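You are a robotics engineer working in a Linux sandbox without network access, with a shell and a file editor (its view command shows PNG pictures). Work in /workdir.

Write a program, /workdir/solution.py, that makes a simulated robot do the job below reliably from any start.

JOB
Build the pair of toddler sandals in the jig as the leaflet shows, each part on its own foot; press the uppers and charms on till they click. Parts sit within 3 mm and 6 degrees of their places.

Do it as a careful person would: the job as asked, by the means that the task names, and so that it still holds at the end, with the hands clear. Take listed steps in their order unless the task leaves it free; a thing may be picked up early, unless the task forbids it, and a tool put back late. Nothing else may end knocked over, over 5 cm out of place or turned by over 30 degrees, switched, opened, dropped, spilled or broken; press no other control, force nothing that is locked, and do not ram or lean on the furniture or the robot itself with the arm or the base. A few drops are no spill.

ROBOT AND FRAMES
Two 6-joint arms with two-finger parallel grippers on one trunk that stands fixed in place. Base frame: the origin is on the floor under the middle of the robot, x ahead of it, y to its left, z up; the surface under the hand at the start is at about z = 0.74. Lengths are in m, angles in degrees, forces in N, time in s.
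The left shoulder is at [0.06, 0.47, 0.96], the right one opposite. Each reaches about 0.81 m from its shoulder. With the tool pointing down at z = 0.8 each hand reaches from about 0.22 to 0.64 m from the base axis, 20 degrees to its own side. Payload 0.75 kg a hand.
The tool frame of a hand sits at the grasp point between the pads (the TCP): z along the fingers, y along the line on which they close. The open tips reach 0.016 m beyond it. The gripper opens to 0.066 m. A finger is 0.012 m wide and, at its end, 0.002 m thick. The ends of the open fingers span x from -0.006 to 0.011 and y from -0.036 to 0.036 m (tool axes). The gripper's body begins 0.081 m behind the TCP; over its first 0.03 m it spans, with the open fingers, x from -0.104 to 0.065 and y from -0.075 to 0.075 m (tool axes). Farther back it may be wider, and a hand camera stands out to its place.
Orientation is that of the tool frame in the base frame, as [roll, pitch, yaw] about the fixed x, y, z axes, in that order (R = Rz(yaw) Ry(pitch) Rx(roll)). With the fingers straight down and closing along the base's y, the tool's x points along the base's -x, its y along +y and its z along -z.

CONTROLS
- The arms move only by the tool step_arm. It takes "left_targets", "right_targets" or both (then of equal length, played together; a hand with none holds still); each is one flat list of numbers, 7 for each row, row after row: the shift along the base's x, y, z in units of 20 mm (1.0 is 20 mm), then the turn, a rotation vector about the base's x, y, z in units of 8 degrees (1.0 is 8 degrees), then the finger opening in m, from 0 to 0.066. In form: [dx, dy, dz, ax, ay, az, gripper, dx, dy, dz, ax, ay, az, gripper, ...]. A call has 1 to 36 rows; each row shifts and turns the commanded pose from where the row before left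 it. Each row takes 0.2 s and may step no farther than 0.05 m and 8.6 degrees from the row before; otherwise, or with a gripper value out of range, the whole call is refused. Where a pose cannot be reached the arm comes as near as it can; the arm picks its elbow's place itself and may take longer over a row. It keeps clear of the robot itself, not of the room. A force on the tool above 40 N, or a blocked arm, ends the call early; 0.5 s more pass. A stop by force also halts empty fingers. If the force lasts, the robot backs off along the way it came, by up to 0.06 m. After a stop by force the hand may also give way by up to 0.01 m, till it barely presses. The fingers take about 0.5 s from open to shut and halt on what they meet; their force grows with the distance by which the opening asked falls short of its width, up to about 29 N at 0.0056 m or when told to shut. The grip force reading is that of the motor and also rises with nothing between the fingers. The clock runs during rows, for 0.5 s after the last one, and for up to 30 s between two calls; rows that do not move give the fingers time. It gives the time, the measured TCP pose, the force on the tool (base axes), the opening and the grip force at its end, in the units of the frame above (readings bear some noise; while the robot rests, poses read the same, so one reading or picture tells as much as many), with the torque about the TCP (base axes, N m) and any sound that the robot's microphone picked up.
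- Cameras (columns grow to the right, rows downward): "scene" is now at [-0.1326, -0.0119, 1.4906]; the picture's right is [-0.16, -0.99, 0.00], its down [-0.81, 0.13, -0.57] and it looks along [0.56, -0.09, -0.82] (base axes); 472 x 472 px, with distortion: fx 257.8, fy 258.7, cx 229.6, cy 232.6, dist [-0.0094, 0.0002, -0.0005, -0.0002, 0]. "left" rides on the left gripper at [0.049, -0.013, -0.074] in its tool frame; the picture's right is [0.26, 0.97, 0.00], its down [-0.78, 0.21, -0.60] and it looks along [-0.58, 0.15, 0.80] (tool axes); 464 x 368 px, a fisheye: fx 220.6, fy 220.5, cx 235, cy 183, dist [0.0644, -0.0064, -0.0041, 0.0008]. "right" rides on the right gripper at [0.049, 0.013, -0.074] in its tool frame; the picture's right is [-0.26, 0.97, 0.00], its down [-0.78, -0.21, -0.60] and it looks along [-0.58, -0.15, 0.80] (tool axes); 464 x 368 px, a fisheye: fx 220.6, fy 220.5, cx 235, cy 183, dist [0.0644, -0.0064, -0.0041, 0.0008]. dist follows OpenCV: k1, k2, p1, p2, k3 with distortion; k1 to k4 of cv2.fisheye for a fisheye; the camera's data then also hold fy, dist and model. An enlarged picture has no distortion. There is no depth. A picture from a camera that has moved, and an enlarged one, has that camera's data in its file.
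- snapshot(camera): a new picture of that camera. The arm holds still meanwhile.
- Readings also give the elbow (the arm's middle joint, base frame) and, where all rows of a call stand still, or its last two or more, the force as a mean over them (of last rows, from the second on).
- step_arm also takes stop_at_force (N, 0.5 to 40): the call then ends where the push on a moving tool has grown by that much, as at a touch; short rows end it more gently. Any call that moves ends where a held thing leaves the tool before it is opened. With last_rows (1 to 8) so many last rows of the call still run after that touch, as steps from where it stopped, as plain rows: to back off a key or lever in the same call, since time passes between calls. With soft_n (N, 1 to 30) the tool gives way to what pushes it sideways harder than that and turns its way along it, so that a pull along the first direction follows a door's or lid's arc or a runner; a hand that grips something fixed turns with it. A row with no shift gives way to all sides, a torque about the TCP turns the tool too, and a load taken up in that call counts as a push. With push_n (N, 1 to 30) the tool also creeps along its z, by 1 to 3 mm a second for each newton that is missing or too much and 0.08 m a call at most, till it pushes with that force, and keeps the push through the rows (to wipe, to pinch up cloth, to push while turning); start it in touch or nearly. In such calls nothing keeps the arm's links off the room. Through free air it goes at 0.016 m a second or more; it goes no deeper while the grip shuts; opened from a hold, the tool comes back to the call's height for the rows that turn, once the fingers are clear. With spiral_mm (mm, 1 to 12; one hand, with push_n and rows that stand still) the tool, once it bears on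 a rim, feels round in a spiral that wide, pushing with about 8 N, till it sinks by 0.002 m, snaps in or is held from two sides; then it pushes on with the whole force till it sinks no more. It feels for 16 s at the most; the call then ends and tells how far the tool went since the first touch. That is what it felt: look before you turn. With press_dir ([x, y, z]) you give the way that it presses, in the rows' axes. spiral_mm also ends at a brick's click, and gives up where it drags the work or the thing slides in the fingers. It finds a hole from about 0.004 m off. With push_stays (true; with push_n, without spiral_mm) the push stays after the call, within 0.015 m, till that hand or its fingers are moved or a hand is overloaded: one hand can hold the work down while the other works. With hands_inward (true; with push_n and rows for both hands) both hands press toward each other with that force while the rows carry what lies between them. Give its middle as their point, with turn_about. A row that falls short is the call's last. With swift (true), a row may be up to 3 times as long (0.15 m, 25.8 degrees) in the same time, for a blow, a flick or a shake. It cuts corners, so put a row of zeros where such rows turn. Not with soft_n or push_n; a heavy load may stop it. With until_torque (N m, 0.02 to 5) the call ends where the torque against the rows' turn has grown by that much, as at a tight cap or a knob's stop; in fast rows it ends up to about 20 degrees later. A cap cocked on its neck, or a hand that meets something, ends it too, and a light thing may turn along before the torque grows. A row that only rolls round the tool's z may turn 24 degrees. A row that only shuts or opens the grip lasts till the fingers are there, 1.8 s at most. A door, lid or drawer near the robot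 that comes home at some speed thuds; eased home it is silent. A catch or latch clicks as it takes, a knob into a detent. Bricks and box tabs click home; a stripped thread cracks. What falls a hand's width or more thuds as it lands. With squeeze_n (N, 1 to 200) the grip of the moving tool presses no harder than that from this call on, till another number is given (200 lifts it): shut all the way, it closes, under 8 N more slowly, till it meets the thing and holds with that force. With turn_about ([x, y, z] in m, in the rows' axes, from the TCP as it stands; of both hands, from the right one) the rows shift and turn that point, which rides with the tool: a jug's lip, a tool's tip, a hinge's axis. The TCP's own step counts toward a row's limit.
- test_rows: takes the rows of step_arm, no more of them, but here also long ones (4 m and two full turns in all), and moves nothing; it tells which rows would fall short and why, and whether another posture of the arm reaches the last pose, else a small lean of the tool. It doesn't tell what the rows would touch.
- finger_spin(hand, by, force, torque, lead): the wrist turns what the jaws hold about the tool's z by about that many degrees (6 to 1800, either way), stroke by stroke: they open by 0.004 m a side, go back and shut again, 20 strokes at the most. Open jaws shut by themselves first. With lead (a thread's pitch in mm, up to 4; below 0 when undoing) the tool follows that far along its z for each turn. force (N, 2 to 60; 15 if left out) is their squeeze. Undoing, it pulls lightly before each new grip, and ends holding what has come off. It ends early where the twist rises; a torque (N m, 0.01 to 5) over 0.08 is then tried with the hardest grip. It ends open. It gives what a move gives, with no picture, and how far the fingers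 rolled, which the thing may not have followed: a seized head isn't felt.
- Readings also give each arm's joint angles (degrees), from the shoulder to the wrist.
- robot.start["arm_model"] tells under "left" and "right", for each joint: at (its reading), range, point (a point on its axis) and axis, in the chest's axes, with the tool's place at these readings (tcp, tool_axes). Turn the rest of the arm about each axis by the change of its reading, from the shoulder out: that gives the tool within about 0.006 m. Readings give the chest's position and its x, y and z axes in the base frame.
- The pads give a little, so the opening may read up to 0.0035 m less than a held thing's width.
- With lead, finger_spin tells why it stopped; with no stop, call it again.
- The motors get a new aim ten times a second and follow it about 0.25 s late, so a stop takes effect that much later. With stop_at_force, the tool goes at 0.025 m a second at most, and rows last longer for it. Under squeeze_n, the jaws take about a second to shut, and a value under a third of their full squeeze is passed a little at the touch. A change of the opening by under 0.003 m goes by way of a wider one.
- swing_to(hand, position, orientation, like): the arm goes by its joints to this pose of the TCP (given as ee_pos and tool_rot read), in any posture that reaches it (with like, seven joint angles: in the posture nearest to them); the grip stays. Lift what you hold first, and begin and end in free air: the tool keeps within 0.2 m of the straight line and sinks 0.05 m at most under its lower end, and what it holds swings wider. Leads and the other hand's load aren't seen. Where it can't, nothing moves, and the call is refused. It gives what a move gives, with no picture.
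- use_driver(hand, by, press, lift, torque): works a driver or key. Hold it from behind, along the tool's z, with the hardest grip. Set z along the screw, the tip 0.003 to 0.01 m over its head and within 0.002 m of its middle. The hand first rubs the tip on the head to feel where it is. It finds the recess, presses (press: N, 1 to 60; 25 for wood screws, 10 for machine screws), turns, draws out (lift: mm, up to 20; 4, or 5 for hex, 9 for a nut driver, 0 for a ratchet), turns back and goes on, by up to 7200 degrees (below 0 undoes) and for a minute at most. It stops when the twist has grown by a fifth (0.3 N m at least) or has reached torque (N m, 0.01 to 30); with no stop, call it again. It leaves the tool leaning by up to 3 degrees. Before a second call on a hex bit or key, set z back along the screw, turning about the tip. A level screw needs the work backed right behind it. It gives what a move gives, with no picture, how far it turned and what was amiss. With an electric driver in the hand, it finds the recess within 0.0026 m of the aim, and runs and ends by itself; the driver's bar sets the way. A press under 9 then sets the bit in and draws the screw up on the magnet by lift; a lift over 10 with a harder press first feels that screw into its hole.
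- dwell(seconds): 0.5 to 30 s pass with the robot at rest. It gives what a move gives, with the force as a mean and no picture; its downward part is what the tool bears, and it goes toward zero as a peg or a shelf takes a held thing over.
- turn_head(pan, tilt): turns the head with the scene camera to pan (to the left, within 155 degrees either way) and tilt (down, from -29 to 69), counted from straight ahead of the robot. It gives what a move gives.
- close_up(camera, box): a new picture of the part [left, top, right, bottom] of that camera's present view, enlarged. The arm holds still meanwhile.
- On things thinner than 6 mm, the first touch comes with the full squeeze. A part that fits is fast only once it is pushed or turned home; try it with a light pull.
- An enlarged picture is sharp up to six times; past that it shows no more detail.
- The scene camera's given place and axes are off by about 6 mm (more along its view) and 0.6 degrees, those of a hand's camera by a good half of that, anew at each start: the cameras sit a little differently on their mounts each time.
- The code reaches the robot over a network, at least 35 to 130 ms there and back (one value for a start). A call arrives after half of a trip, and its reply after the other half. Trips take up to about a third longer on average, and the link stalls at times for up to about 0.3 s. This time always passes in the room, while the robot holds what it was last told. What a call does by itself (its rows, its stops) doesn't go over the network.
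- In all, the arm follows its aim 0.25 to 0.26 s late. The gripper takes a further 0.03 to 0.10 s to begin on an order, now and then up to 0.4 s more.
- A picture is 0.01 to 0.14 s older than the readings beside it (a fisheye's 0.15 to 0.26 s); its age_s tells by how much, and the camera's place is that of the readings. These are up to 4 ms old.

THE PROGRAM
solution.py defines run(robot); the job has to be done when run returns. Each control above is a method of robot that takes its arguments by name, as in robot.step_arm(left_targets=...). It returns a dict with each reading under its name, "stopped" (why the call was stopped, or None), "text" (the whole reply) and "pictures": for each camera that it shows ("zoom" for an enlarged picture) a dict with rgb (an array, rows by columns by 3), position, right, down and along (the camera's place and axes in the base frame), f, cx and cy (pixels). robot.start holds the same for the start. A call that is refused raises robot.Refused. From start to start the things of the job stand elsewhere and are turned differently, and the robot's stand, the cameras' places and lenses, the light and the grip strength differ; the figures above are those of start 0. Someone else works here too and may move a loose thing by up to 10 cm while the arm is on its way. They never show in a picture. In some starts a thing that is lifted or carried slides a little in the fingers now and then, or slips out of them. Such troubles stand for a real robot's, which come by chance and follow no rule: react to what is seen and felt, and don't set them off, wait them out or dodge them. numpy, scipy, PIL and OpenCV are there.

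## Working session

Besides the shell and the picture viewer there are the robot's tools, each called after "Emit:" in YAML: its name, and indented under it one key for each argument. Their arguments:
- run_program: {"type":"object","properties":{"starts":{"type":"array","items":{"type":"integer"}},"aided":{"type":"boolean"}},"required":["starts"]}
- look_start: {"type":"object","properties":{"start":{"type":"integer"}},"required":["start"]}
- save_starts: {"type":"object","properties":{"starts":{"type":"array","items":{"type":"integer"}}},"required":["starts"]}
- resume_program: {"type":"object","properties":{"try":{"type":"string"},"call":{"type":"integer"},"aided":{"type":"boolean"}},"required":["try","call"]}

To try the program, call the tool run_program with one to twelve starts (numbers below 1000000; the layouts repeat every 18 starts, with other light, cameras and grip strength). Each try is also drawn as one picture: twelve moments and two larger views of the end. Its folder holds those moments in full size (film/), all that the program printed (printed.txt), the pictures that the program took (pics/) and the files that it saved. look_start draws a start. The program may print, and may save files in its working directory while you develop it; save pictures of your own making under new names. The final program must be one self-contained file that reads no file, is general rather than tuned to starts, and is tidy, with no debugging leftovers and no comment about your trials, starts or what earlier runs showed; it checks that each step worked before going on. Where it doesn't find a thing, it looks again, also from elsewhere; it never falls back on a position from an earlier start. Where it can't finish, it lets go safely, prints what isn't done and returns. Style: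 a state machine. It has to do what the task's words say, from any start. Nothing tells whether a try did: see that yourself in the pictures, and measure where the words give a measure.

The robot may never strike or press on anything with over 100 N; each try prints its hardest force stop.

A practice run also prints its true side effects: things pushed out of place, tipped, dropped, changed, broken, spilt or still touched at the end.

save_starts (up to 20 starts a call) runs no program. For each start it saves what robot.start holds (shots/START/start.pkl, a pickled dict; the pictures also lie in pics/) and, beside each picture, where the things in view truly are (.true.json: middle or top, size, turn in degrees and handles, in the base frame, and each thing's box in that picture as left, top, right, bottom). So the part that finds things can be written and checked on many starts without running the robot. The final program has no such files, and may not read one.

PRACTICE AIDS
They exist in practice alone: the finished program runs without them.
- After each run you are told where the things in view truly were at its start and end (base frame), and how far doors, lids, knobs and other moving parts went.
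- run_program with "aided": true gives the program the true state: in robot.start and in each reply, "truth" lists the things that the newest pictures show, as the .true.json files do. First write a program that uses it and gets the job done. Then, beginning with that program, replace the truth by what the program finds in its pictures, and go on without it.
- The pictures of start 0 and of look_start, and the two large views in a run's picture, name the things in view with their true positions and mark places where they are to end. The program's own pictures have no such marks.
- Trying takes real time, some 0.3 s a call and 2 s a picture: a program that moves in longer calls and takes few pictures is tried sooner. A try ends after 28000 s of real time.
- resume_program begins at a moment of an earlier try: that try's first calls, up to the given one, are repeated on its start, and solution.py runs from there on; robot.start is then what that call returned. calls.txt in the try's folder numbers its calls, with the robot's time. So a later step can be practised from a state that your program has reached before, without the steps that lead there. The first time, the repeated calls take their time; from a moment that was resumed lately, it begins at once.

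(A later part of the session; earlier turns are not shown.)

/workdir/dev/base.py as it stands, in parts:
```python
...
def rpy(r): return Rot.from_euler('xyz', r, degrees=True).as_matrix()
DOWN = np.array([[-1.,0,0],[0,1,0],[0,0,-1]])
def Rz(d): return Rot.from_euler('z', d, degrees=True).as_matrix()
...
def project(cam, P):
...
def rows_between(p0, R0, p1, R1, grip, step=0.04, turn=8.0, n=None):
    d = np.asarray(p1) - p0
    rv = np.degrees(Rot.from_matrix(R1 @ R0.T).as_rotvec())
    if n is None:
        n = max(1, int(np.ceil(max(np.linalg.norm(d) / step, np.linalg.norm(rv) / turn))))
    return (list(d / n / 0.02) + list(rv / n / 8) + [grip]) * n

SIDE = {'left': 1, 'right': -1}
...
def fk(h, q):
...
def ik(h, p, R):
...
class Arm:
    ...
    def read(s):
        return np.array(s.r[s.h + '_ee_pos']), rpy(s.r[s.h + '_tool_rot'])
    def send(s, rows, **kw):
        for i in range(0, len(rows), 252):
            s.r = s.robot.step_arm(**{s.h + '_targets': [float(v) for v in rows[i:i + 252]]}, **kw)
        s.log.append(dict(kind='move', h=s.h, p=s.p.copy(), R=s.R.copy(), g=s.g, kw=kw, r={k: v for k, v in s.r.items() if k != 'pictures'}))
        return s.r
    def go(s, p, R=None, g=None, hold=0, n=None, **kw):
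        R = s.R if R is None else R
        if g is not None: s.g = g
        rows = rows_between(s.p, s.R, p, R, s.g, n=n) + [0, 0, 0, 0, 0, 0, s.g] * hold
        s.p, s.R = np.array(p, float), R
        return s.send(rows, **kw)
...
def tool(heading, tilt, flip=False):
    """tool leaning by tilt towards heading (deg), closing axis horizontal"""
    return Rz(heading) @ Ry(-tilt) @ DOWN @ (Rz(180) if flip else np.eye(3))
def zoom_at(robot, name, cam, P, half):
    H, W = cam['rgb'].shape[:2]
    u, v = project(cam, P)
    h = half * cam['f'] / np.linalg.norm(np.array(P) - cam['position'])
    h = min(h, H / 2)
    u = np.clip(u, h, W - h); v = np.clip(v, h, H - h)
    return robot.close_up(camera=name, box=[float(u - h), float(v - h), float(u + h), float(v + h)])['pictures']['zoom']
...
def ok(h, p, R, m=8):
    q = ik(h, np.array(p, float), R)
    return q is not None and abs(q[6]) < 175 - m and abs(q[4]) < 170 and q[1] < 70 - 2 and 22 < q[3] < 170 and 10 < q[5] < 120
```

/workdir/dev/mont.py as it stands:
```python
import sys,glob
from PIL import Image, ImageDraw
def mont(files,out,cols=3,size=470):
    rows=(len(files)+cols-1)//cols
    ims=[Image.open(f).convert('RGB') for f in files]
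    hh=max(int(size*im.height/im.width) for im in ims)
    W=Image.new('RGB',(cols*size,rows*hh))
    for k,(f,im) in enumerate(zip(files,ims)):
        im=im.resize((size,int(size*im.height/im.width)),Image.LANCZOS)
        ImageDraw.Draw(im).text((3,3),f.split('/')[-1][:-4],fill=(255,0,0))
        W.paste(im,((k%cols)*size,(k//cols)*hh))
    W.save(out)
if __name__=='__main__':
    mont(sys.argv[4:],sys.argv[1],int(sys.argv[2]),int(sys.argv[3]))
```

View /tmp/a0.png

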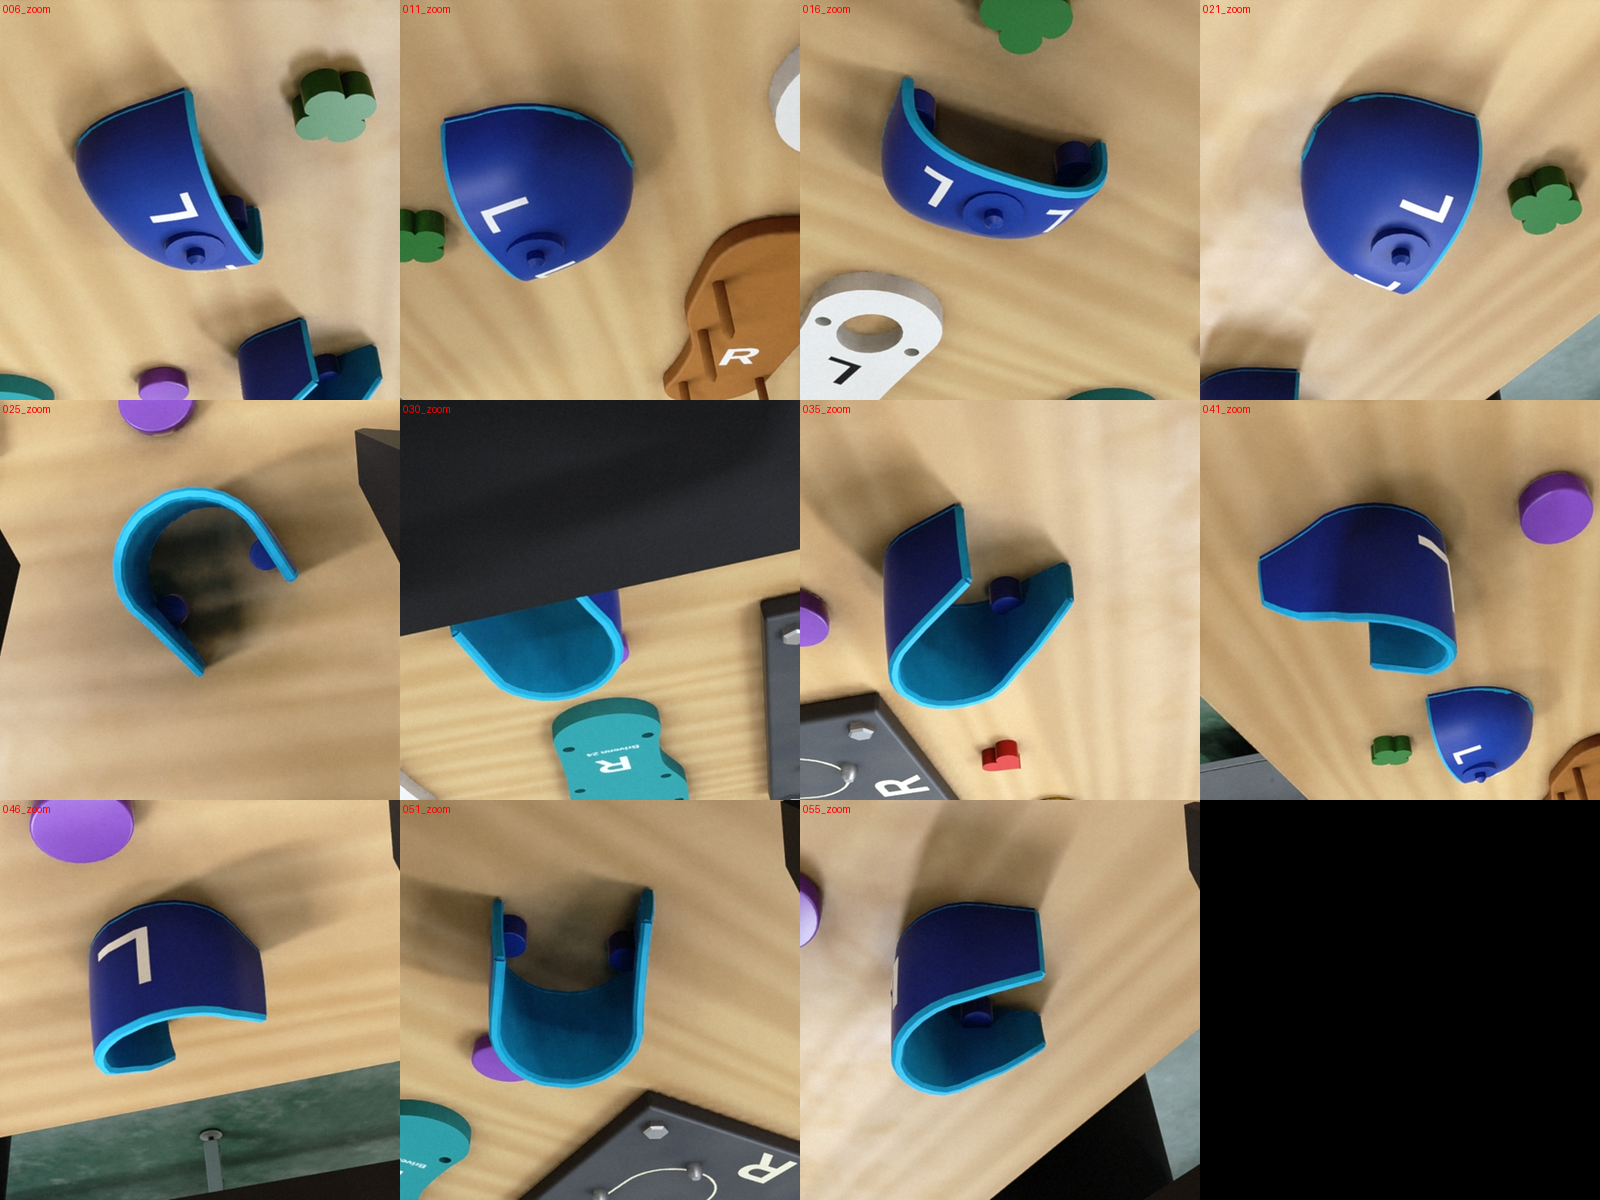

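View /tmp/a1.png

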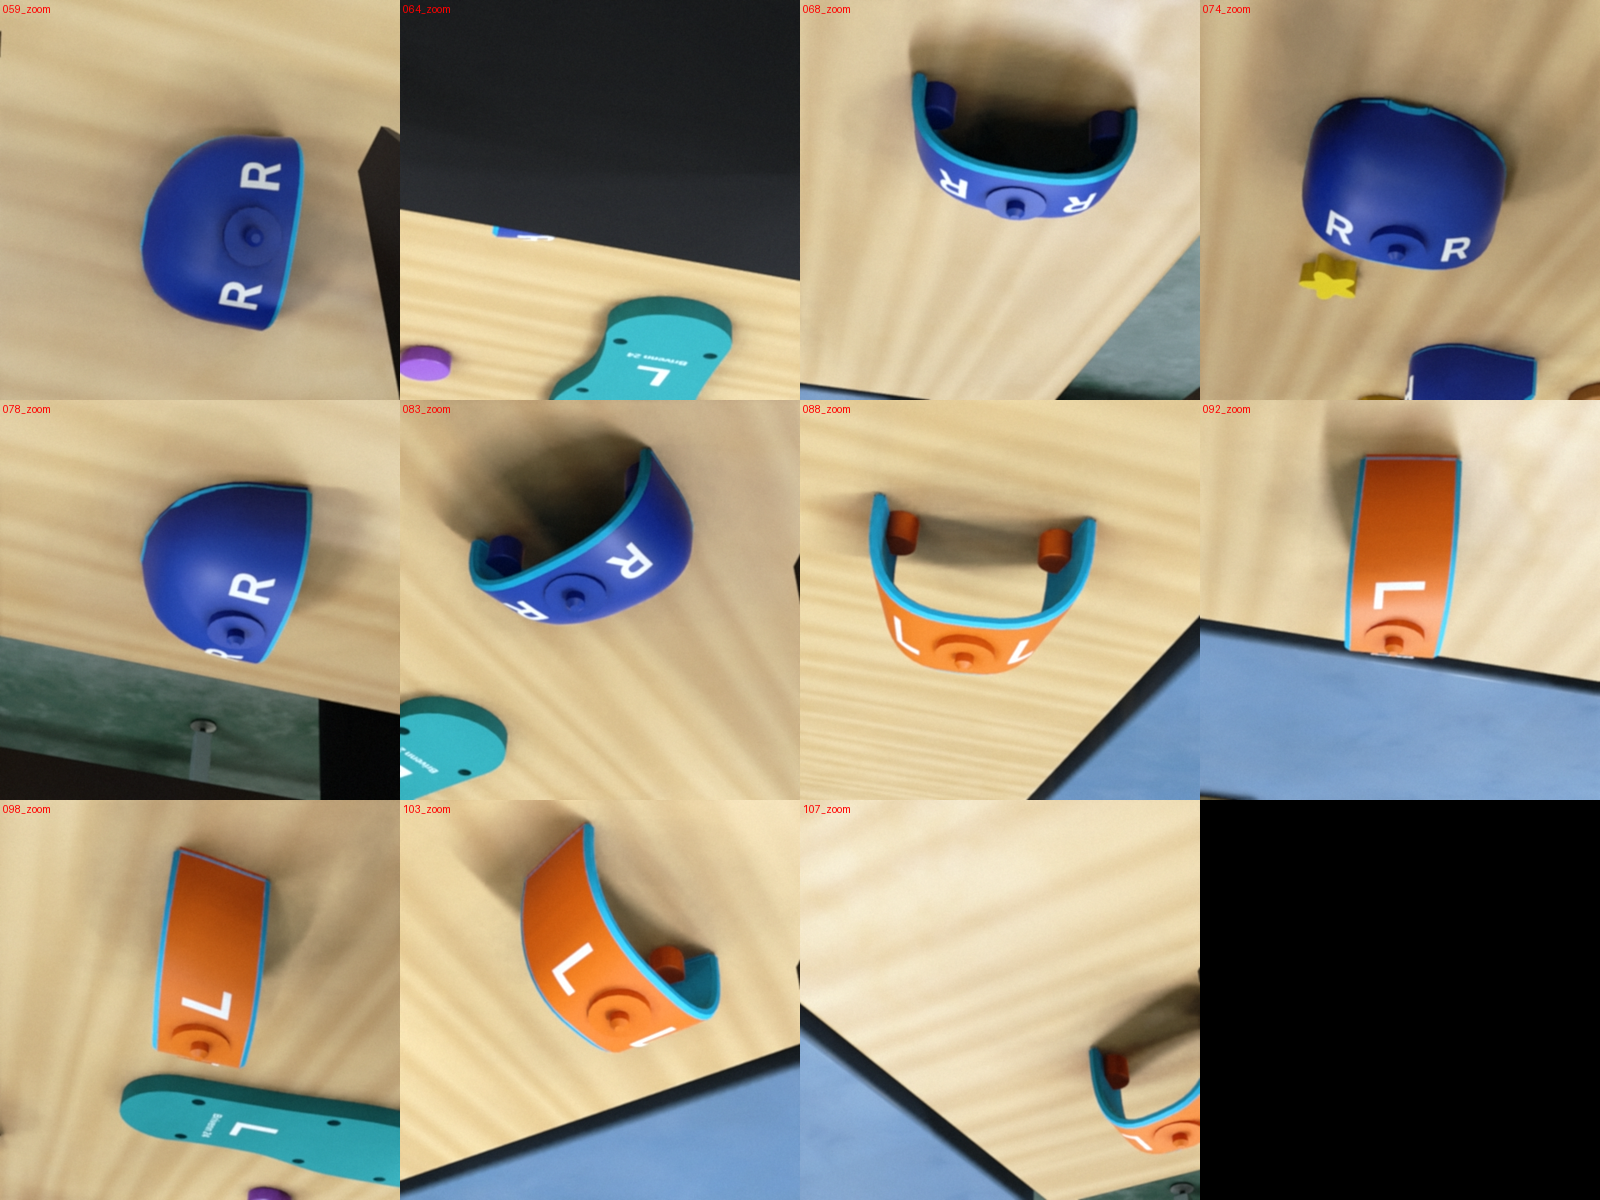

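```bash
cd /workdir; cat > dev/data.py <<'EOF'
import json, glob, os, numpy as np, cv2
def load(png):
    c=json.load(open(png[:-4]+'.json')); c['rgb']=cv2.imread(png)[...,::-1].copy()
    for k in ('position','right','down','along'): c[k]=np.array(c[k],float)
    c['file']=png
    return c
def truth(start):
    seen={}
    for c in ['scene','left','right']:
        for t in json.load(open(f'/workdir/shots/{start}/pics/000_{c}.true.json'))['things']:
            seen[(t['name'],tuple(t['centre']))]=t
    return list(seen.values())
EOF
cat > /tmp/t.py <<'EOF'
exec(open('dev/base.py').read()); exec(open('dev/data.py').read())
def rect(cam,c,yaw,z,w,h,res=0.00025):
    xs=(np.arange(w)-(w-1)/2)*res; ys=-(np.arange(h)-(h-1)/2)*res
    X,Y=np.meshgrid(xs,ys); P=np.stack([X,Y,0*X],-1)@Rz(yaw).T+[c[0],c[1],z]
    uv=project(cam,P).astype(np.float32)
    return cv2.remap(cam['rgb'],uv[...,0],uv[...,1],cv2.INTER_CUBIC)
T={t['name']:t for t in truth(0)}
a=rect(load('runs/002_start0/pics/009_zoom.png'),T['left footbed']['centre'],-90,0.748,400,900)
b=rect(load('runs/002_start0/pics/010_zoom.png'),T['left midsole']['centre'],-94,0.748,400,900)
c=rect(load('runs/002_start0/pics/008_zoom.png'),[0.47,-0.11],-90,0.748,960,900)
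im=np.hstack([a,b,c]); cv2.imwrite('/tmp/a.png',im[...,::-1])
cam=load('runs/002_start0/pics/002_scene.png')
for uv in [(50,249),(405,198)]:
    d=cam['along']+cam['right']*(uv[0]-cam['cx'])/cam['f']+cam['down']*(uv[1]-cam['cy'])/cam['f']
    for z in (0.74,0.80,0.833): print(uv,z,(cam['position']+d*(z-cam['position'][2])/d[2]).round(3))
EOF
python3 /tmp/t.py
```

```text
(50, 249) 0.74 [0.413 0.518 0.74 ]
(50, 249) 0.8 [0.369 0.476 0.8  ]
(50, 249) 0.833 [0.345 0.453 0.833]
(405, 198) 0.74 [ 0.437 -0.799  0.74 ]
(405, 198) 0.8 [ 0.392 -0.736  0.8  ]
(405, 198) 0.833 [ 0.367 -0.701  0.833]
```

View /tmp/a.png

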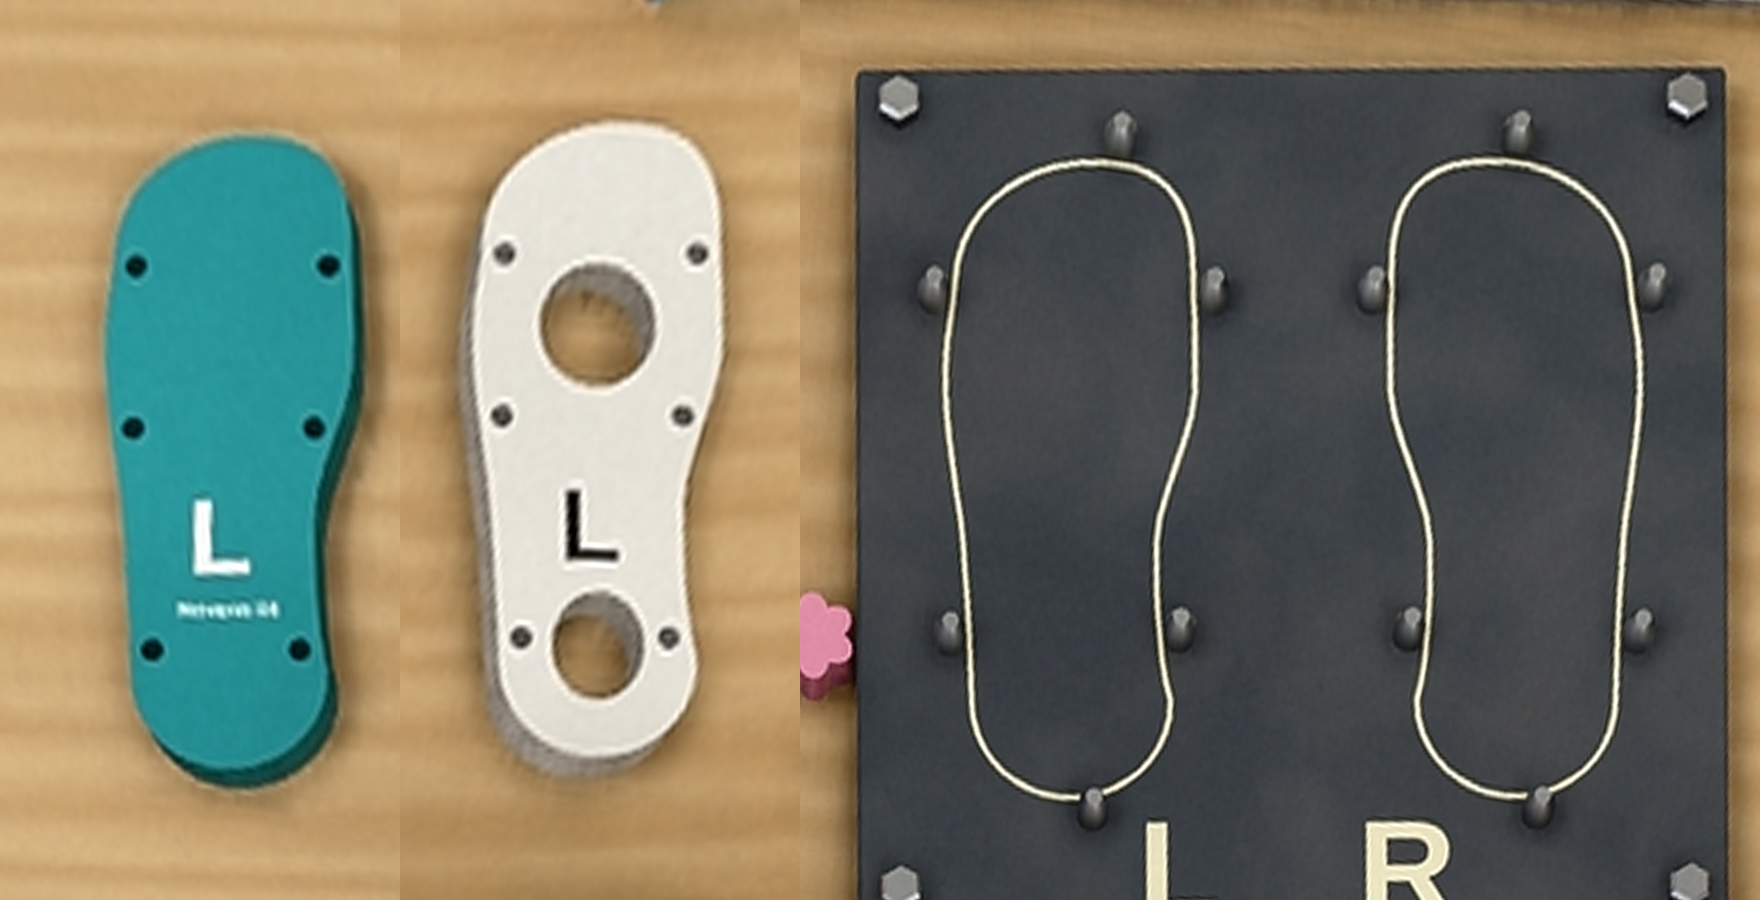

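```bash
cd /workdir; cat >> dev/base.py <<'EOF'
def handcam(robot, A):
    h=A.h; cam=dict(robot.start['pictures'][h]); st=robot.start
    R0=rpy(st[h+'_tool_rot']); p0=np.array(st[h+'_ee_pos']); pp,RR=A.read()
    cam['position']=pp+RR@R0.T@(cam['position']-p0)
    for k in ('right','down','along'): cam[k]=RR@R0.T@cam[k]
    return cam
def look(robot, A, P, views, dist, halves, name=''):
    h=A.h; P=np.array(P,float)
    for hd,tl,fl in views:
        R=tool(hd,tl,fl)
        v=R@np.array([-0.58,0.15*SIDE[h],0.80]); c=R@np.array([0.049,-0.013*SIDE[h],-0.074])
        d=dist
        while (P-d*v-c)[2]<0.815: d+=0.01
        p=P-d*v-c
        if not ok(h,p,R) or not ok(h,p+[0,0,0.05],R): continue
        if A.p[2]<0.87: A.go(A.p+[0,0,0.05])
        A.swing(p+[0,0,0.05],R); A.go(p,hold=1)
        cam=handcam(robot,A)
        for half in halves:
            if half is None: z=robot.snapshot(camera=h)['pictures'][h]
            else: z=zoom_at(robot,h,cam,P,half)
            A.log.append(dict(kind='pic',name=name,cam=z,h=h,r={k:v for k,v in A.r.items() if k!='pictures'}))
        return
    print('no view',name)
EOF
cat > dev/exp3.py <<'EOF'
def run(robot):
    log=[]
    arms={h:Arm(robot,h,log) for h in SIDE}
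    for h in SIDE: arms[h].swing([0.3,0.55*SIDE[h],0.98],DOWN)
    L,R=arms['left'],arms['right']
    top=lambda *hs:[(a,35,True) for a in hs]
    look(robot,L,[0.44,0.287,0.748],top(-20,-60,-90,20),0.2,[0.095],'footbed')
    look(robot,L,[0.615,0.168,0.748],top(-20,-60,-90,20),0.2,[0.095],'midsole')
    look(robot,L,[0.469,0.074,0.748],top(-30,-60,-90,20),0.2,[0.095],'outsole')
    look(robot,L,[0.469,0.074,0.755],[(-60,20,False)],0.2,[0.07],'outsole')
    look(robot,L,[0.453,0.195,0.748],top(-20,-60,-90,20),0.16,[0.028],'heelc')
    look(robot,L,[0.264,0.147,0.748],top(-60,-90,20),0.16,[0.028],'star')
    look(robot,L,[0.445,0.012,0.748],top(-30,-60,-90,20),0.16,[0.035],'flower')
    look(robot,L,[0.311,0.011,0.748],top(-60,-90,20),0.16,[0.028],'ball')
    L.go(L.p+[0,0,0.08]); L.swing([0.3,0.55,0.98],DOWN)
    look(robot,R,[0.264,-0.447,0.748],top(60,90,120),0.16,[0.028],'clover')
    look(robot,R,[0.315,-0.145,0.748],top(30,60,90),0.16,[0.035],'heart')
    look(robot,R,[0.458,-0.425,0.748],top(30,60,90),0.2,[0.095],'midsole')
    look(robot,R,[0.365,-0.563,0.755],[(0,20,False),(-20,10,False)],0.16,[0.05],'outsole')
    look(robot,R,[0.47,-0.11,0.748],top(10,20,30),0.25,[0.135],'jig')
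    look(robot,R,[0.47,-0.15,0.748],[(40,25,False)],0.16,[0.06],'jig')
    look(robot,R,[0.64,-0.19,0.79],[(10,10,False)],0.2,[0.06],'leaflet')
    # joint repeatability
    R.go(R.p+[0,0,0.05])
    p0=np.array([0.5,-0.1,0.86]); R0=tool(0,35,True); R.swing(p0,R0)
    q0=ik('right',p0,R0); I=[0,1,3,4,5,6]
    rng=np.random.default_rng(0)
    def path(qs):
        rows=[]
        for q in qs:
            p,Rm=fk('right',q); rows+=rows_between(R.p,R.R,p,Rm,R.g,n=1); R.p,R.R=p,Rm
        R.send(rows); p,Rm=R.read(); return ik('right',p,Rm)
    band=np.array([0.3,0.7,0,0.5,0.3,0.3,0.3])
    sg=np.array([1,1,0,-1,1,-1,1])
    out=[]
    for mode in range(4):
        for k in range(10):
            qt=q0+rng.uniform(-0.5,0.5,7)*(band>0)
            if mode==0: qs=[qt-sg*(2*band+0.6)]*2+[qt]*2
            if mode==1: qs=[qt-sg*(2*band+0.6)]*2+[qt-sg*0.6,qt-sg*0.3,qt,qt]
            if mode==2: qs=[qt-sg*(2*band+1.5)]*2+[qt]*2
            if mode==3: qs=[qt+sg*(2*band+0.6)]*2+[qt]*2
            q=path(qs); p,_=R.read(); out.append((mode,q-qt,p-R.p))
        E=np.array([o[1][I] for o in out if o[0]==mode]); D=np.array([o[2] for o in out if o[0]==mode])*1000
        print(mode,E.mean(0).round(2),E.std(0).round(2),D.mean(0).round(2),D.std(0).round(2))
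    pickle.dump(log,open('log.pkl','wb'))
EOF
cat dev/base.py dev/exp3.py > solution.py
```

```text
(no output)
```

Emit:
run_program:
  starts: [0]

```text
start 0: the program ran to its end; ended at 141 s after 103 calls; force stops 0; side effects: none; picture: runs/006_start0/film.png
truly, at the start (base frame, m): left outsole middle [0.469, 0.074, 0.755], turned -89.0 degrees; left midsole middle [0.458, -0.425, 0.744], turned -94.0 degrees; left footbed middle [0.44, 0.287, 0.744], turned -90.0 degrees; heel cushion middle [0.453, 0.195, 0.744], turned 61.0 degrees; ball cushion middle [0.297, -0.048, 0.744], turned -149.0 degrees; right outsole middle [0.365, -0.563, 0.755], turned -19.0 degrees; right midsole middle [0.615, 0.168, 0.744], turned 86.0 degrees; right footbed middle [0.48, -0.295, 0.744], turned -92.0 degrees; heel cushion middle [0.351, -0.284, 0.744], turned -2.0 degrees; ball cushion middle [0.311, 0.011, 0.744], turned 110.0 degrees; left toe cap middle [0.316, -0.428, 0.757], turned -82.0 degrees; clover charm middle [0.264, -0.447, 0.744], turned 156.0 degrees; left instep strap middle [0.371, 0.41, 0.762], turned 98.0 degrees; star charm middle [0.264, 0.147, 0.744], turned -43.0 degrees; left heel cup middle [0.29, -0.292, 0.76], turned 110.0 degrees; right toe cap middle [0.276, 0.229, 0.757], turned 2.0 degrees
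truly, at the end (base frame, m): left outsole middle [0.469, 0.074, 0.755], turned -89.0 degrees; left midsole middle [0.458, -0.425, 0.744], turned -94.0 degrees; left footbed middle [0.44, 0.287, 0.744], turned -90.0 degrees; heel cushion middle [0.453, 0.195, 0.744], turned 61.0 degrees; ball cushion middle [0.297, -0.048, 0.744], turned -149.0 degrees; right outsole middle [0.365, -0.563, 0.755], turned -19.0 degrees; right midsole middle [0.615, 0.168, 0.744], turned 86.0 degrees; right footbed middle [0.48, -0.295, 0.744], turned -92.0 degrees; heel cushion middle [0.351, -0.284, 0.744], turned -2.0 degrees; ball cushion middle [0.311, 0.011, 0.744], turned 110.0 degrees; left toe cap middle [0.316, -0.428, 0.757], turned -82.0 degrees; clover charm middle [0.264, -0.447, 0.744], turned 156.0 degrees; left instep strap middle [0.371, 0.41, 0.762], turned 98.0 degrees; star charm middle [0.264, 0.147, 0.744], turned -43.0 degrees; left heel cup middle [0.29, -0.292, 0.76], turned 110.0 degrees; right toe cap middle [0.276, 0.229, 0.757], turned 2.0 degrees
0 [-0.26  0.45  0.91  0.22  0.26 -0.31] [0.06 0.19 0.38 0.17 0.21 0.17] [ -2.77  -7.01 -10.24] [0.76 1.15 0.88]
1 [-0.31  0.49  1.04  0.04  0.17 -0.21] [0.06 0.12 0.17 0.19 0.19 0.16] [ -2.53  -7.85 -11.09] [0.39 0.4  0.59]
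2 [-0.16  0.46  1.04  0.04  0.16 -0.22] [0.1  0.18 0.13 0.17 0.14 0.21] [ -3.47  -6.55 -10.79] [0.93 0.46 1.  ]
3 [ 0.28  2.23 -0.12  0.24 -0.03  0.09] [0.15 0.16 0.25 0.29 0.21 0.36] [ -4.68  -0.46 -21.7 ] [1.03 0.88 0.8 ]
```

```bash
cd /workdir/runs/006_start0/pics; python3 /workdir/dev/mont.py /tmp/a0.png 5 330 $(ls *zoom.png)
```

```text
(no output)
```

View /tmp/a0.png

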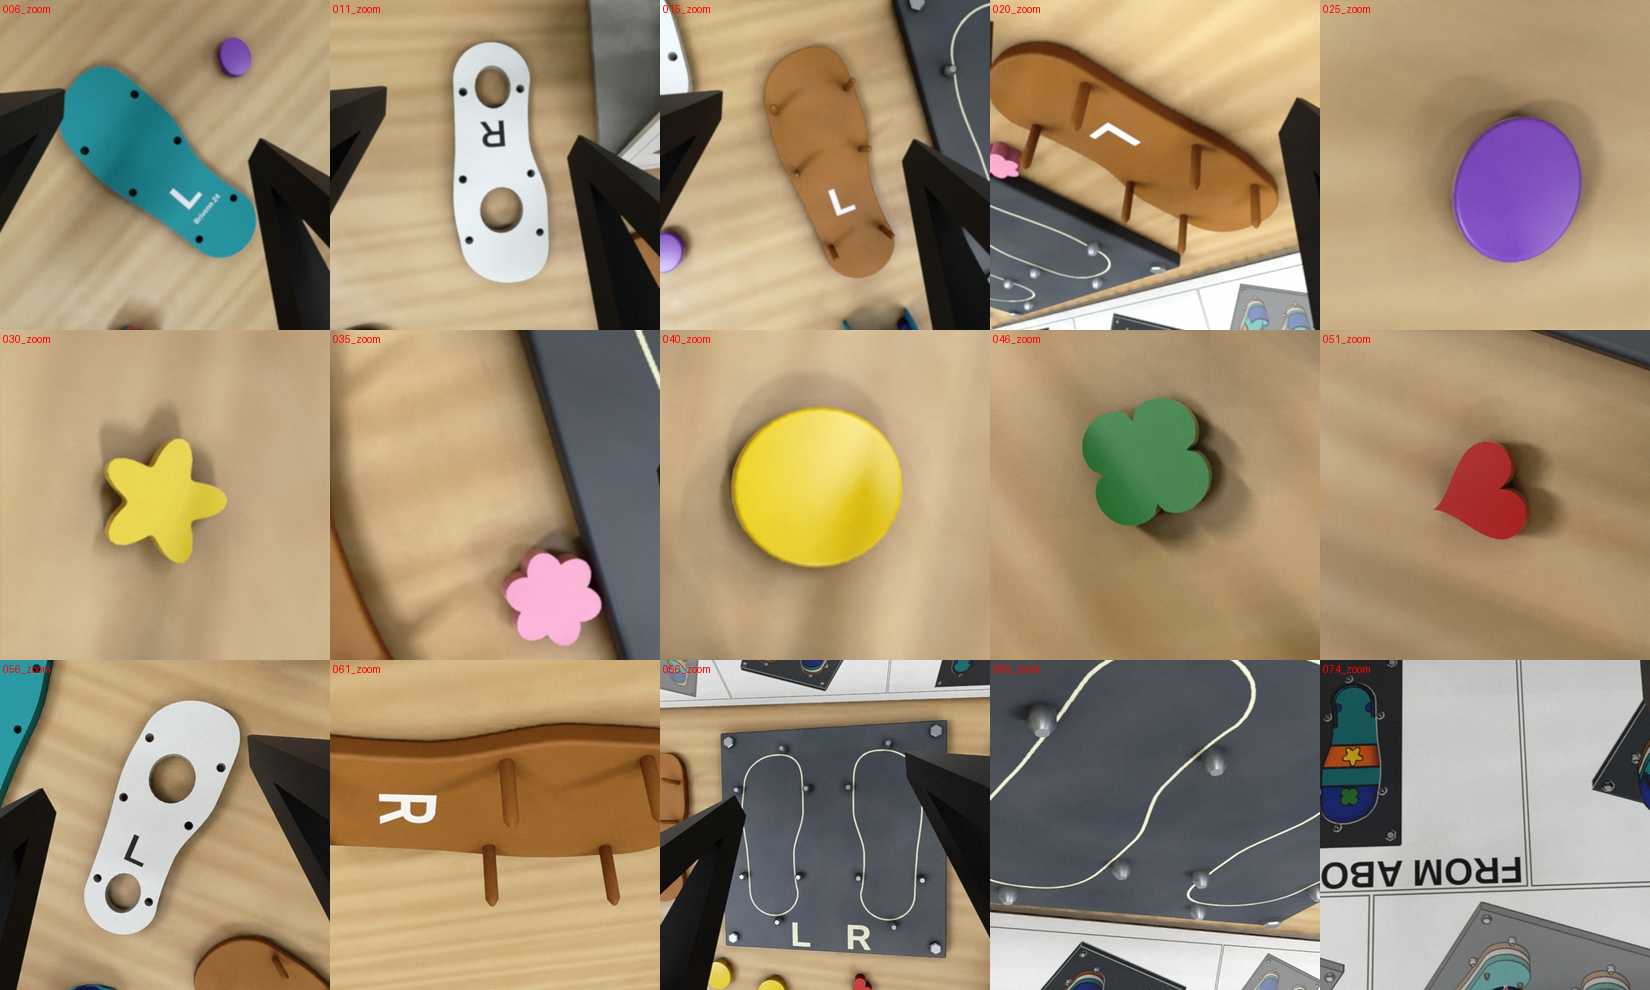

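```bash
cd /workdir; cat > /tmp/t.py <<'EOF'
exec(open('dev/base.py').read()); exec(open('dev/data.py').read())
tiles=[]
for s in range(18):
    row=[]
    for c in ('left','right'):
        im=load(f'shots/{s}/pics/000_{c}.png'); row.append(cv2.resize(im['rgb'][:230],(278,138),interpolation=cv2.INTER_AREA))
    tiles.append(np.hstack(row))
    sc=load(f'shots/{s}/pics/000_scene.png')
    st=pickle.load(open(f'shots/{s}/start.pkl','rb'))
    R=rpy(st['left_tool_rot']); 
    print(s,sc['position'].round(2),sc['f'],sc['rgb'].shape[:2],'hand f',im['f'],im['rgb'].shape[:2],(R.T@(st['pictures']['left']['position']-st['left_ee_pos'])).round(3),(R.T@st['pictures']['left']['along']).round(2), st['left_width'], st['arm_model']['left']['point'][1], st['chest position'][2])
cv2.imwrite('/tmp/a.png',np.vstack([np.hstack(tiles[i:i+3]) for i in range(0,18,3)])[...,::-1])
EOF
python3 /tmp/t.py
```

```text
0 [-0.13 -0.01  1.49] 257.8 (472, 472) hand f 220.6 (368, 464) [ 0.048 -0.013 -0.074] [-0.58  0.15  0.8 ] 0.066 [0.06, 0.47, 0.0] 0.9601
1 [-0.12 -0.01  1.5 ] 190.4 (472, 472) hand f 220.6 (368, 464) [ 0.048 -0.013 -0.074] [-0.58  0.15  0.8 ] 0.0659 [0.06, 0.47, 0.0] 0.9601
2 [-0.13 -0.02  1.49] 252.4 (472, 472) hand f 220.6 (368, 464) [ 0.048 -0.013 -0.074] [-0.58  0.15  0.8 ] 0.066 [0.06, 0.47, 0.0] 0.96
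3 [-0.12 -0.    1.51] 198.2 (472, 472) hand f 220.6 (368, 464) [ 0.049 -0.013 -0.074] [-0.58  0.15  0.8 ] 0.0659 [0.06, 0.47, 0.0] 0.9602
4 [-0.12 -0.01  1.5 ] 233.8 (472, 472) hand f 220.6 (368, 464) [ 0.049 -0.013 -0.074] [-0.58  0.15  0.8 ] 0.066 [0.06, 0.47, 0.0] 0.9599
5 [-0.14 -0.02  1.49] 192.8 (472, 472) hand f 220.6 (368, 464) [ 0.048 -0.013 -0.074] [-0.58  0.15  0.8 ] 0.066 [0.06, 0.47, 0.0] 0.9599
6 [-0.12 -0.    1.51] 247.8 (472, 472) hand f 220.6 (368, 464) [ 0.048 -0.013 -0.074] [-0.58  0.15  0.8 ] 0.066 [0.06, 0.47, 0.0] 0.96
7 [-0.13 -0.02  1.5 ] 202.5 (472, 472) hand f 220.6 (368, 464) [ 0.048 -0.013 -0.074] [-0.58  0.15  0.8 ] 0.066 [0.06, 0.47, 0.0] 0.96
8 [-0.12 -0.    1.5 ] 251.9 (472, 472) hand f 220.6 (368, 464) [ 0.048 -0.013 -0.074] [-0.58  0.15  0.8 ] 0.066 [0.06, 0.47, 0.0] 0.9598
9 [-0.14 -0.    1.48] 238.9 (472, 472) hand f 220.6 (368, 464) [ 0.048 -0.013 -0.074] [-0.58  0.15  0.8 ] 0.066 [0.06, 0.47, 0.0] 0.9601
10 [-0.14 -0.02  1.48] 205.6 (472, 472) hand f 220.6 (368, 464) [ 0.048 -0.012 -0.074] [-0.58  0.15  0.8 ] 0.066 [0.06, 0.47, 0.0] 0.9599
11 [-0.12 -0.    1.5 ] 191.7 (472, 472) hand f 220.6 (368, 464) [ 0.049 -0.012 -0.074] [-0.58  0.15  0.8 ] 0.0661 [0.06, 0.47, 0.0] 0.9601
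12 [-0.12 -0.01  1.51] 232.9 (472, 472) hand f 220.6 (368, 464) [ 0.049 -0.013 -0.074] [-0.58  0.15  0.8 ] 0.066 [0.06, 0.47, 0.0] 0.9599
13 [-0.13 -0.01  1.5 ] 229.8 (472, 472) hand f 220.6 (368, 464) [ 0.048 -0.012 -0.074] [-0.58  0.15  0.8 ] 0.0661 [0.06, 0.47, 0.0] 0.9601
14 [-0.14 -0.01  1.49] 209.9 (472, 472) hand f 220.6 (368, 464) [ 0.048 -0.013 -0.074] [-0.58  0.15  0.8 ] 0.0659 [0.06, 0.47, 0.0] 0.96
15 [-0.13 -0.01  1.49] 209.5 (472, 472) hand f 220.6 (368, 464) [ 0.049 -0.012 -0.074] [-0.58  0.15  0.8 ] 0.066 [0.06, 0.47, 0.0] 0.9599
16 [-0.13 -0.01  1.5 ] 239.1 (472, 472) hand f 220.6 (368, 464) [ 0.049 -0.012 -0.074] [-0.58  0.15  0.8 ] 0.066 [0.06, 0.47, 0.0] 0.9599
17 [-0.13  0.    1.5 ] 216.9 (472, 472) hand f 220.6 (368, 464) [ 0.049 -0.013 -0.074] [-0.58  0.15  0.8 ] 0.0659 [0.06, 0.47, 0.0] 0.9602
```

View /tmp/a.png

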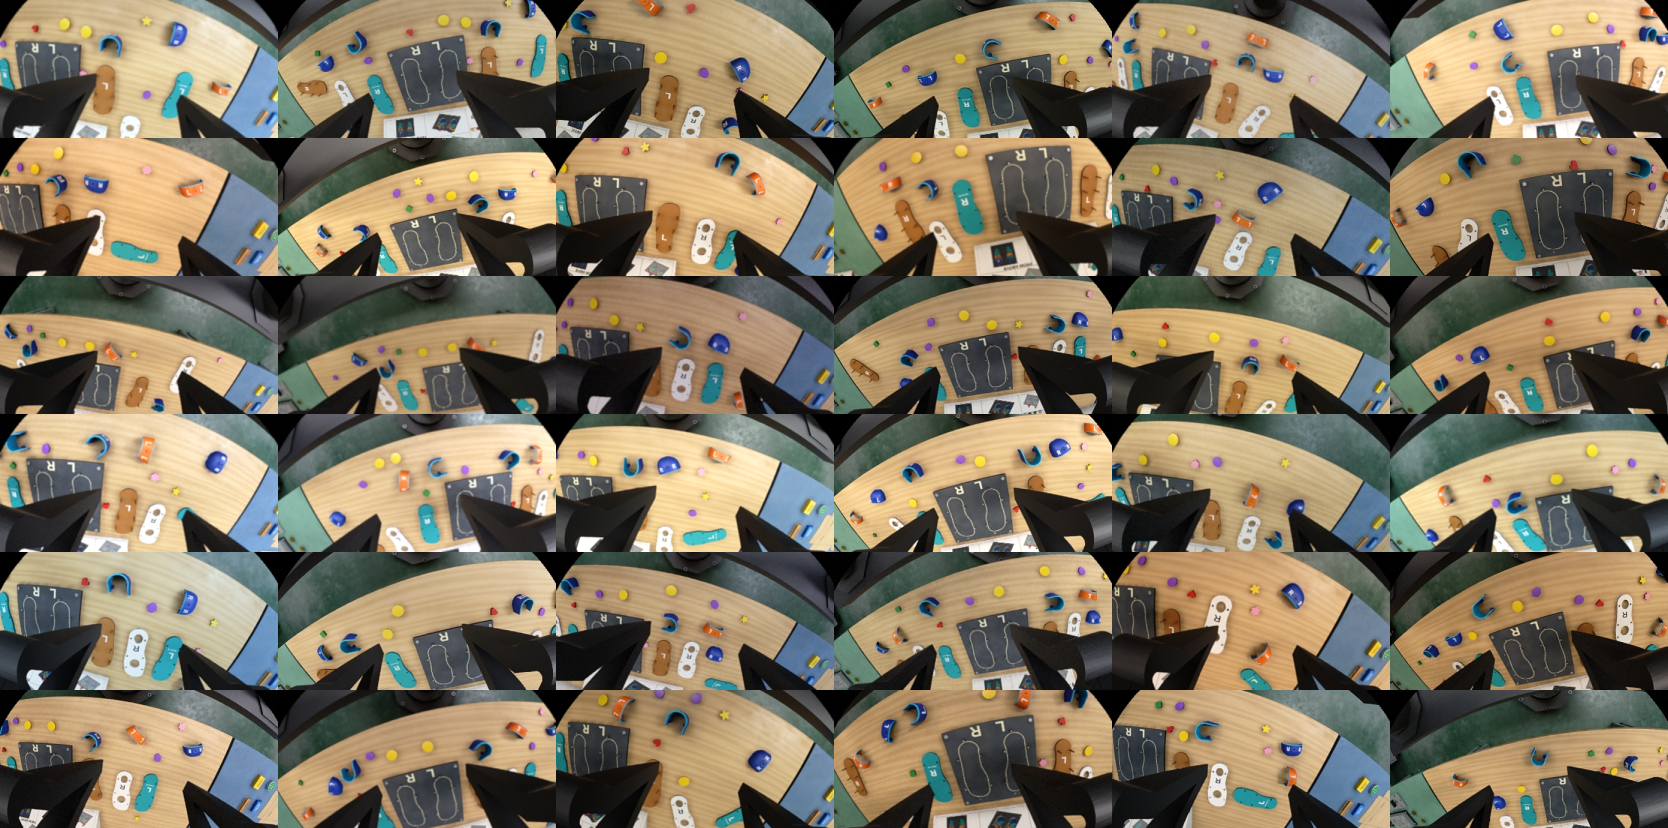

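```bash
cd /workdir; cat > /tmp/t.py <<'EOF'
exec(open('dev/base.py').read()); exec(open('dev/data.py').read())
np.set_printoptions(precision=1,suppress=True,linewidth=220)
im=cv2.imread('/tmp/rect.png') if False else None
def rect(cam,c,yaw,z,w,h,res=0.00025):
    xs=(np.arange(w)-(w-1)/2)*res; ys=-(np.arange(h)-(h-1)/2)*res
    X,Y=np.meshgrid(xs,ys); P=np.stack([X,Y,0*X],-1)@Rz(yaw).T+[c[0],c[1],z]
    uv=project(cam,P).astype(np.float32)
    return cv2.remap(cam['rgb'],uv[...,0],uv[...,1],cv2.INTER_CUBIC)
c=rect(load('runs/002_start0/pics/008_zoom.png'),[0.47,-0.11],-90,0.748,960,1100)
m=(c[...,1]>150).astype(np.uint8); m[:, :120]=0; m[:,420:]=0; m[:240]=0; m[910:]=0
m[880:910,275:312]=0; cv2.line(m,(270,897),(315,893),1,5)
n,lab,st,_=cv2.connectedComponentsWithStats(m); k=1+st[1:,4].argmax()
cs,_=cv2.findContours((lab==k).astype(np.uint8),cv2.RETR_EXTERNAL,cv2.CHAIN_APPROX_NONE)
f=np.zeros_like(m); cv2.drawContours(f,cs,0,1,-1); f=cv2.erode(f,cv2.getStructuringElement(cv2.MORPH_ELLIPSE,(7,7)))
q=cv2.findContours(f,cv2.RETR_EXTERNAL,cv2.CHAIN_APPROX_NONE)[0][0][:,0].astype(float)*[0.25,-0.25]
ctr=(q.max(0)+q.min(0))/2; print(q.max(0)-q.min(0),ctr); q-=ctr
from scipy.ndimage import gaussian_filter1d
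q=gaussian_filter1d(q,3,axis=0,mode='wrap')
q=np.roll(q,-q[:,1].argmin(),0)
s=np.r_[0,np.cumsum(np.linalg.norm(np.diff(np.r_[q,q[:1]],axis=0),axis=1))]
t=np.linspace(0,s[-1],49)[:-1]
P=np.stack([np.interp(t,s[:-1],q[:,i]) for i in range(2)],1); print(s[-1]); print(P.round(1).tolist())
# charms
out=[]
for name,f,z in [('star','030',0.748),('flower','035',0.748),('clover','046',0.748),('heart','051',0.748)]:
    cam=load(f'runs/006_start0/pics/{f}_zoom.png'); hsv=cv2.cvtColor(cam['rgb'],cv2.COLOR_RGB2HSV).astype(int)
    H,S,V=hsv[...,0]*2,hsv[...,1],hsv[...,2]
    m={'star':(H>45)&(H<65)&(V>190),'flower':(H>310)&(H<350)&(V>220),'clover':(H>90)&(H<150)&(V>90),'heart':((H<10)|(H>345))&(V>140)}[name]
    q=max(cv2.findContours(m.astype(np.uint8),cv2.RETR_EXTERNAL,cv2.CHAIN_APPROX_NONE)[0],key=len)[:,0].astype(float)
    d=cam['along']+np.outer((q[:,0]-cam['cx'])/cam['f'],cam['right'])+np.outer((q[:,1]-cam['cy'])/cam['f'],cam['down'])
    W=(cam['position']+d*((z-cam['position'][2])/d[:,2])[:,None])[:,:2]*1000
    M=cv2.moments(W.astype(np.float32)); c0=np.array([M['m10'],M['m01']])/M['m00']; W-=c0
    r=np.linalg.norm(W,axis=1); th=np.arctan2(W[:,1],W[:,0]); n={'star':5,'flower':6,'clover':4,'heart':1}[name]
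    ph=np.angle(np.sum(r*np.exp(1j*n*th)))/n if n>1 else th[r.argmax()]
    a=np.abs((th-ph+np.pi/n)%(2*np.pi/n)-np.pi/n)/(np.pi/n)
    K=7 if n>1 else 13
    print(name,c0,np.degrees(ph),np.array([np.median(r[np.abs(a-u)<0.3/K]) for u in np.linspace(0,1,K)]))
a=load('runs/002_start0/pics/007_zoom.png')['rgb'][190:360,210:380]
b=load('runs/006_start0/pics/074_zoom.png')['rgb'][:280,:200][::-1,::-1]
cv2.imwrite('/tmp/a.png',np.hstack([cv2.resize(a,(800,800),interpolation=cv2.INTER_CUBIC),cv2.resize(b,(571,800),interpolation=cv2.INTER_CUBIC)])[...,::-1])
EOF
python3 /tmp/t.py
```

```text
[ 62.  158.8] [  67.5 -144.9]
384.23379035983334
[[0.5, -79.3], [8.5, -78.6], [14.9, -74.4], [20.5, -68.8], [23.9, -61.6], [24.4, -53.7], [22.8, -45.9], [22.0, -37.9], [21.4, -29.9], [21.2, -21.9], [21.5, -14.0], [23.1, -6.1], [25.5, 1.5], [28.0, 9.1], [30.2, 16.8], [31.0, 24.8], [31.0, 32.8], [30.8, 40.7], [30.5, 48.7], [30.3, 56.7], [28.8, 64.6], [25.3, 71.7], [19.2, 76.8], [11.5, 78.8], [3.5, 79.3], [-4.3, 78.1], [-11.8, 75.2], [-18.4, 70.7], [-23.7, 64.8], [-27.1, 57.6], [-28.5, 49.7], [-29.4, 41.8], [-30.7, 33.9], [-31.0, 25.9], [-30.9, 17.9], [-30.0, 9.9], [-29.0, 2.0], [-27.9, -5.9], [-26.8, -13.8], [-26.2, -21.8], [-25.6, -29.8], [-25.0, -37.8], [-24.7, -45.8], [-24.5, -53.8], [-23.5, -61.7], [-20.1, -68.9], [-14.5, -74.5], [-7.4, -78.1]]
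star [265.2 147.2] -23.41915066208449 [11.2 10.9 10.   8.6  7.4  6.5  6.1]
flower [419.4   5.3] 1.4250639450003257 [10.9 10.8 10.5 10.   9.4  8.6  8. ]
clover [ 267.2 -440.1] 25.92764479648793 [11.6 11.5 11.1 10.5 10.7  9.9  9.1]
heart [ 316.3 -143.6] 125.84225282236594 [10.9  8.8  7.9  7.9  8.2  9.1 10.3 11.1 11.  10.1  8.5  6.   3.6]
```

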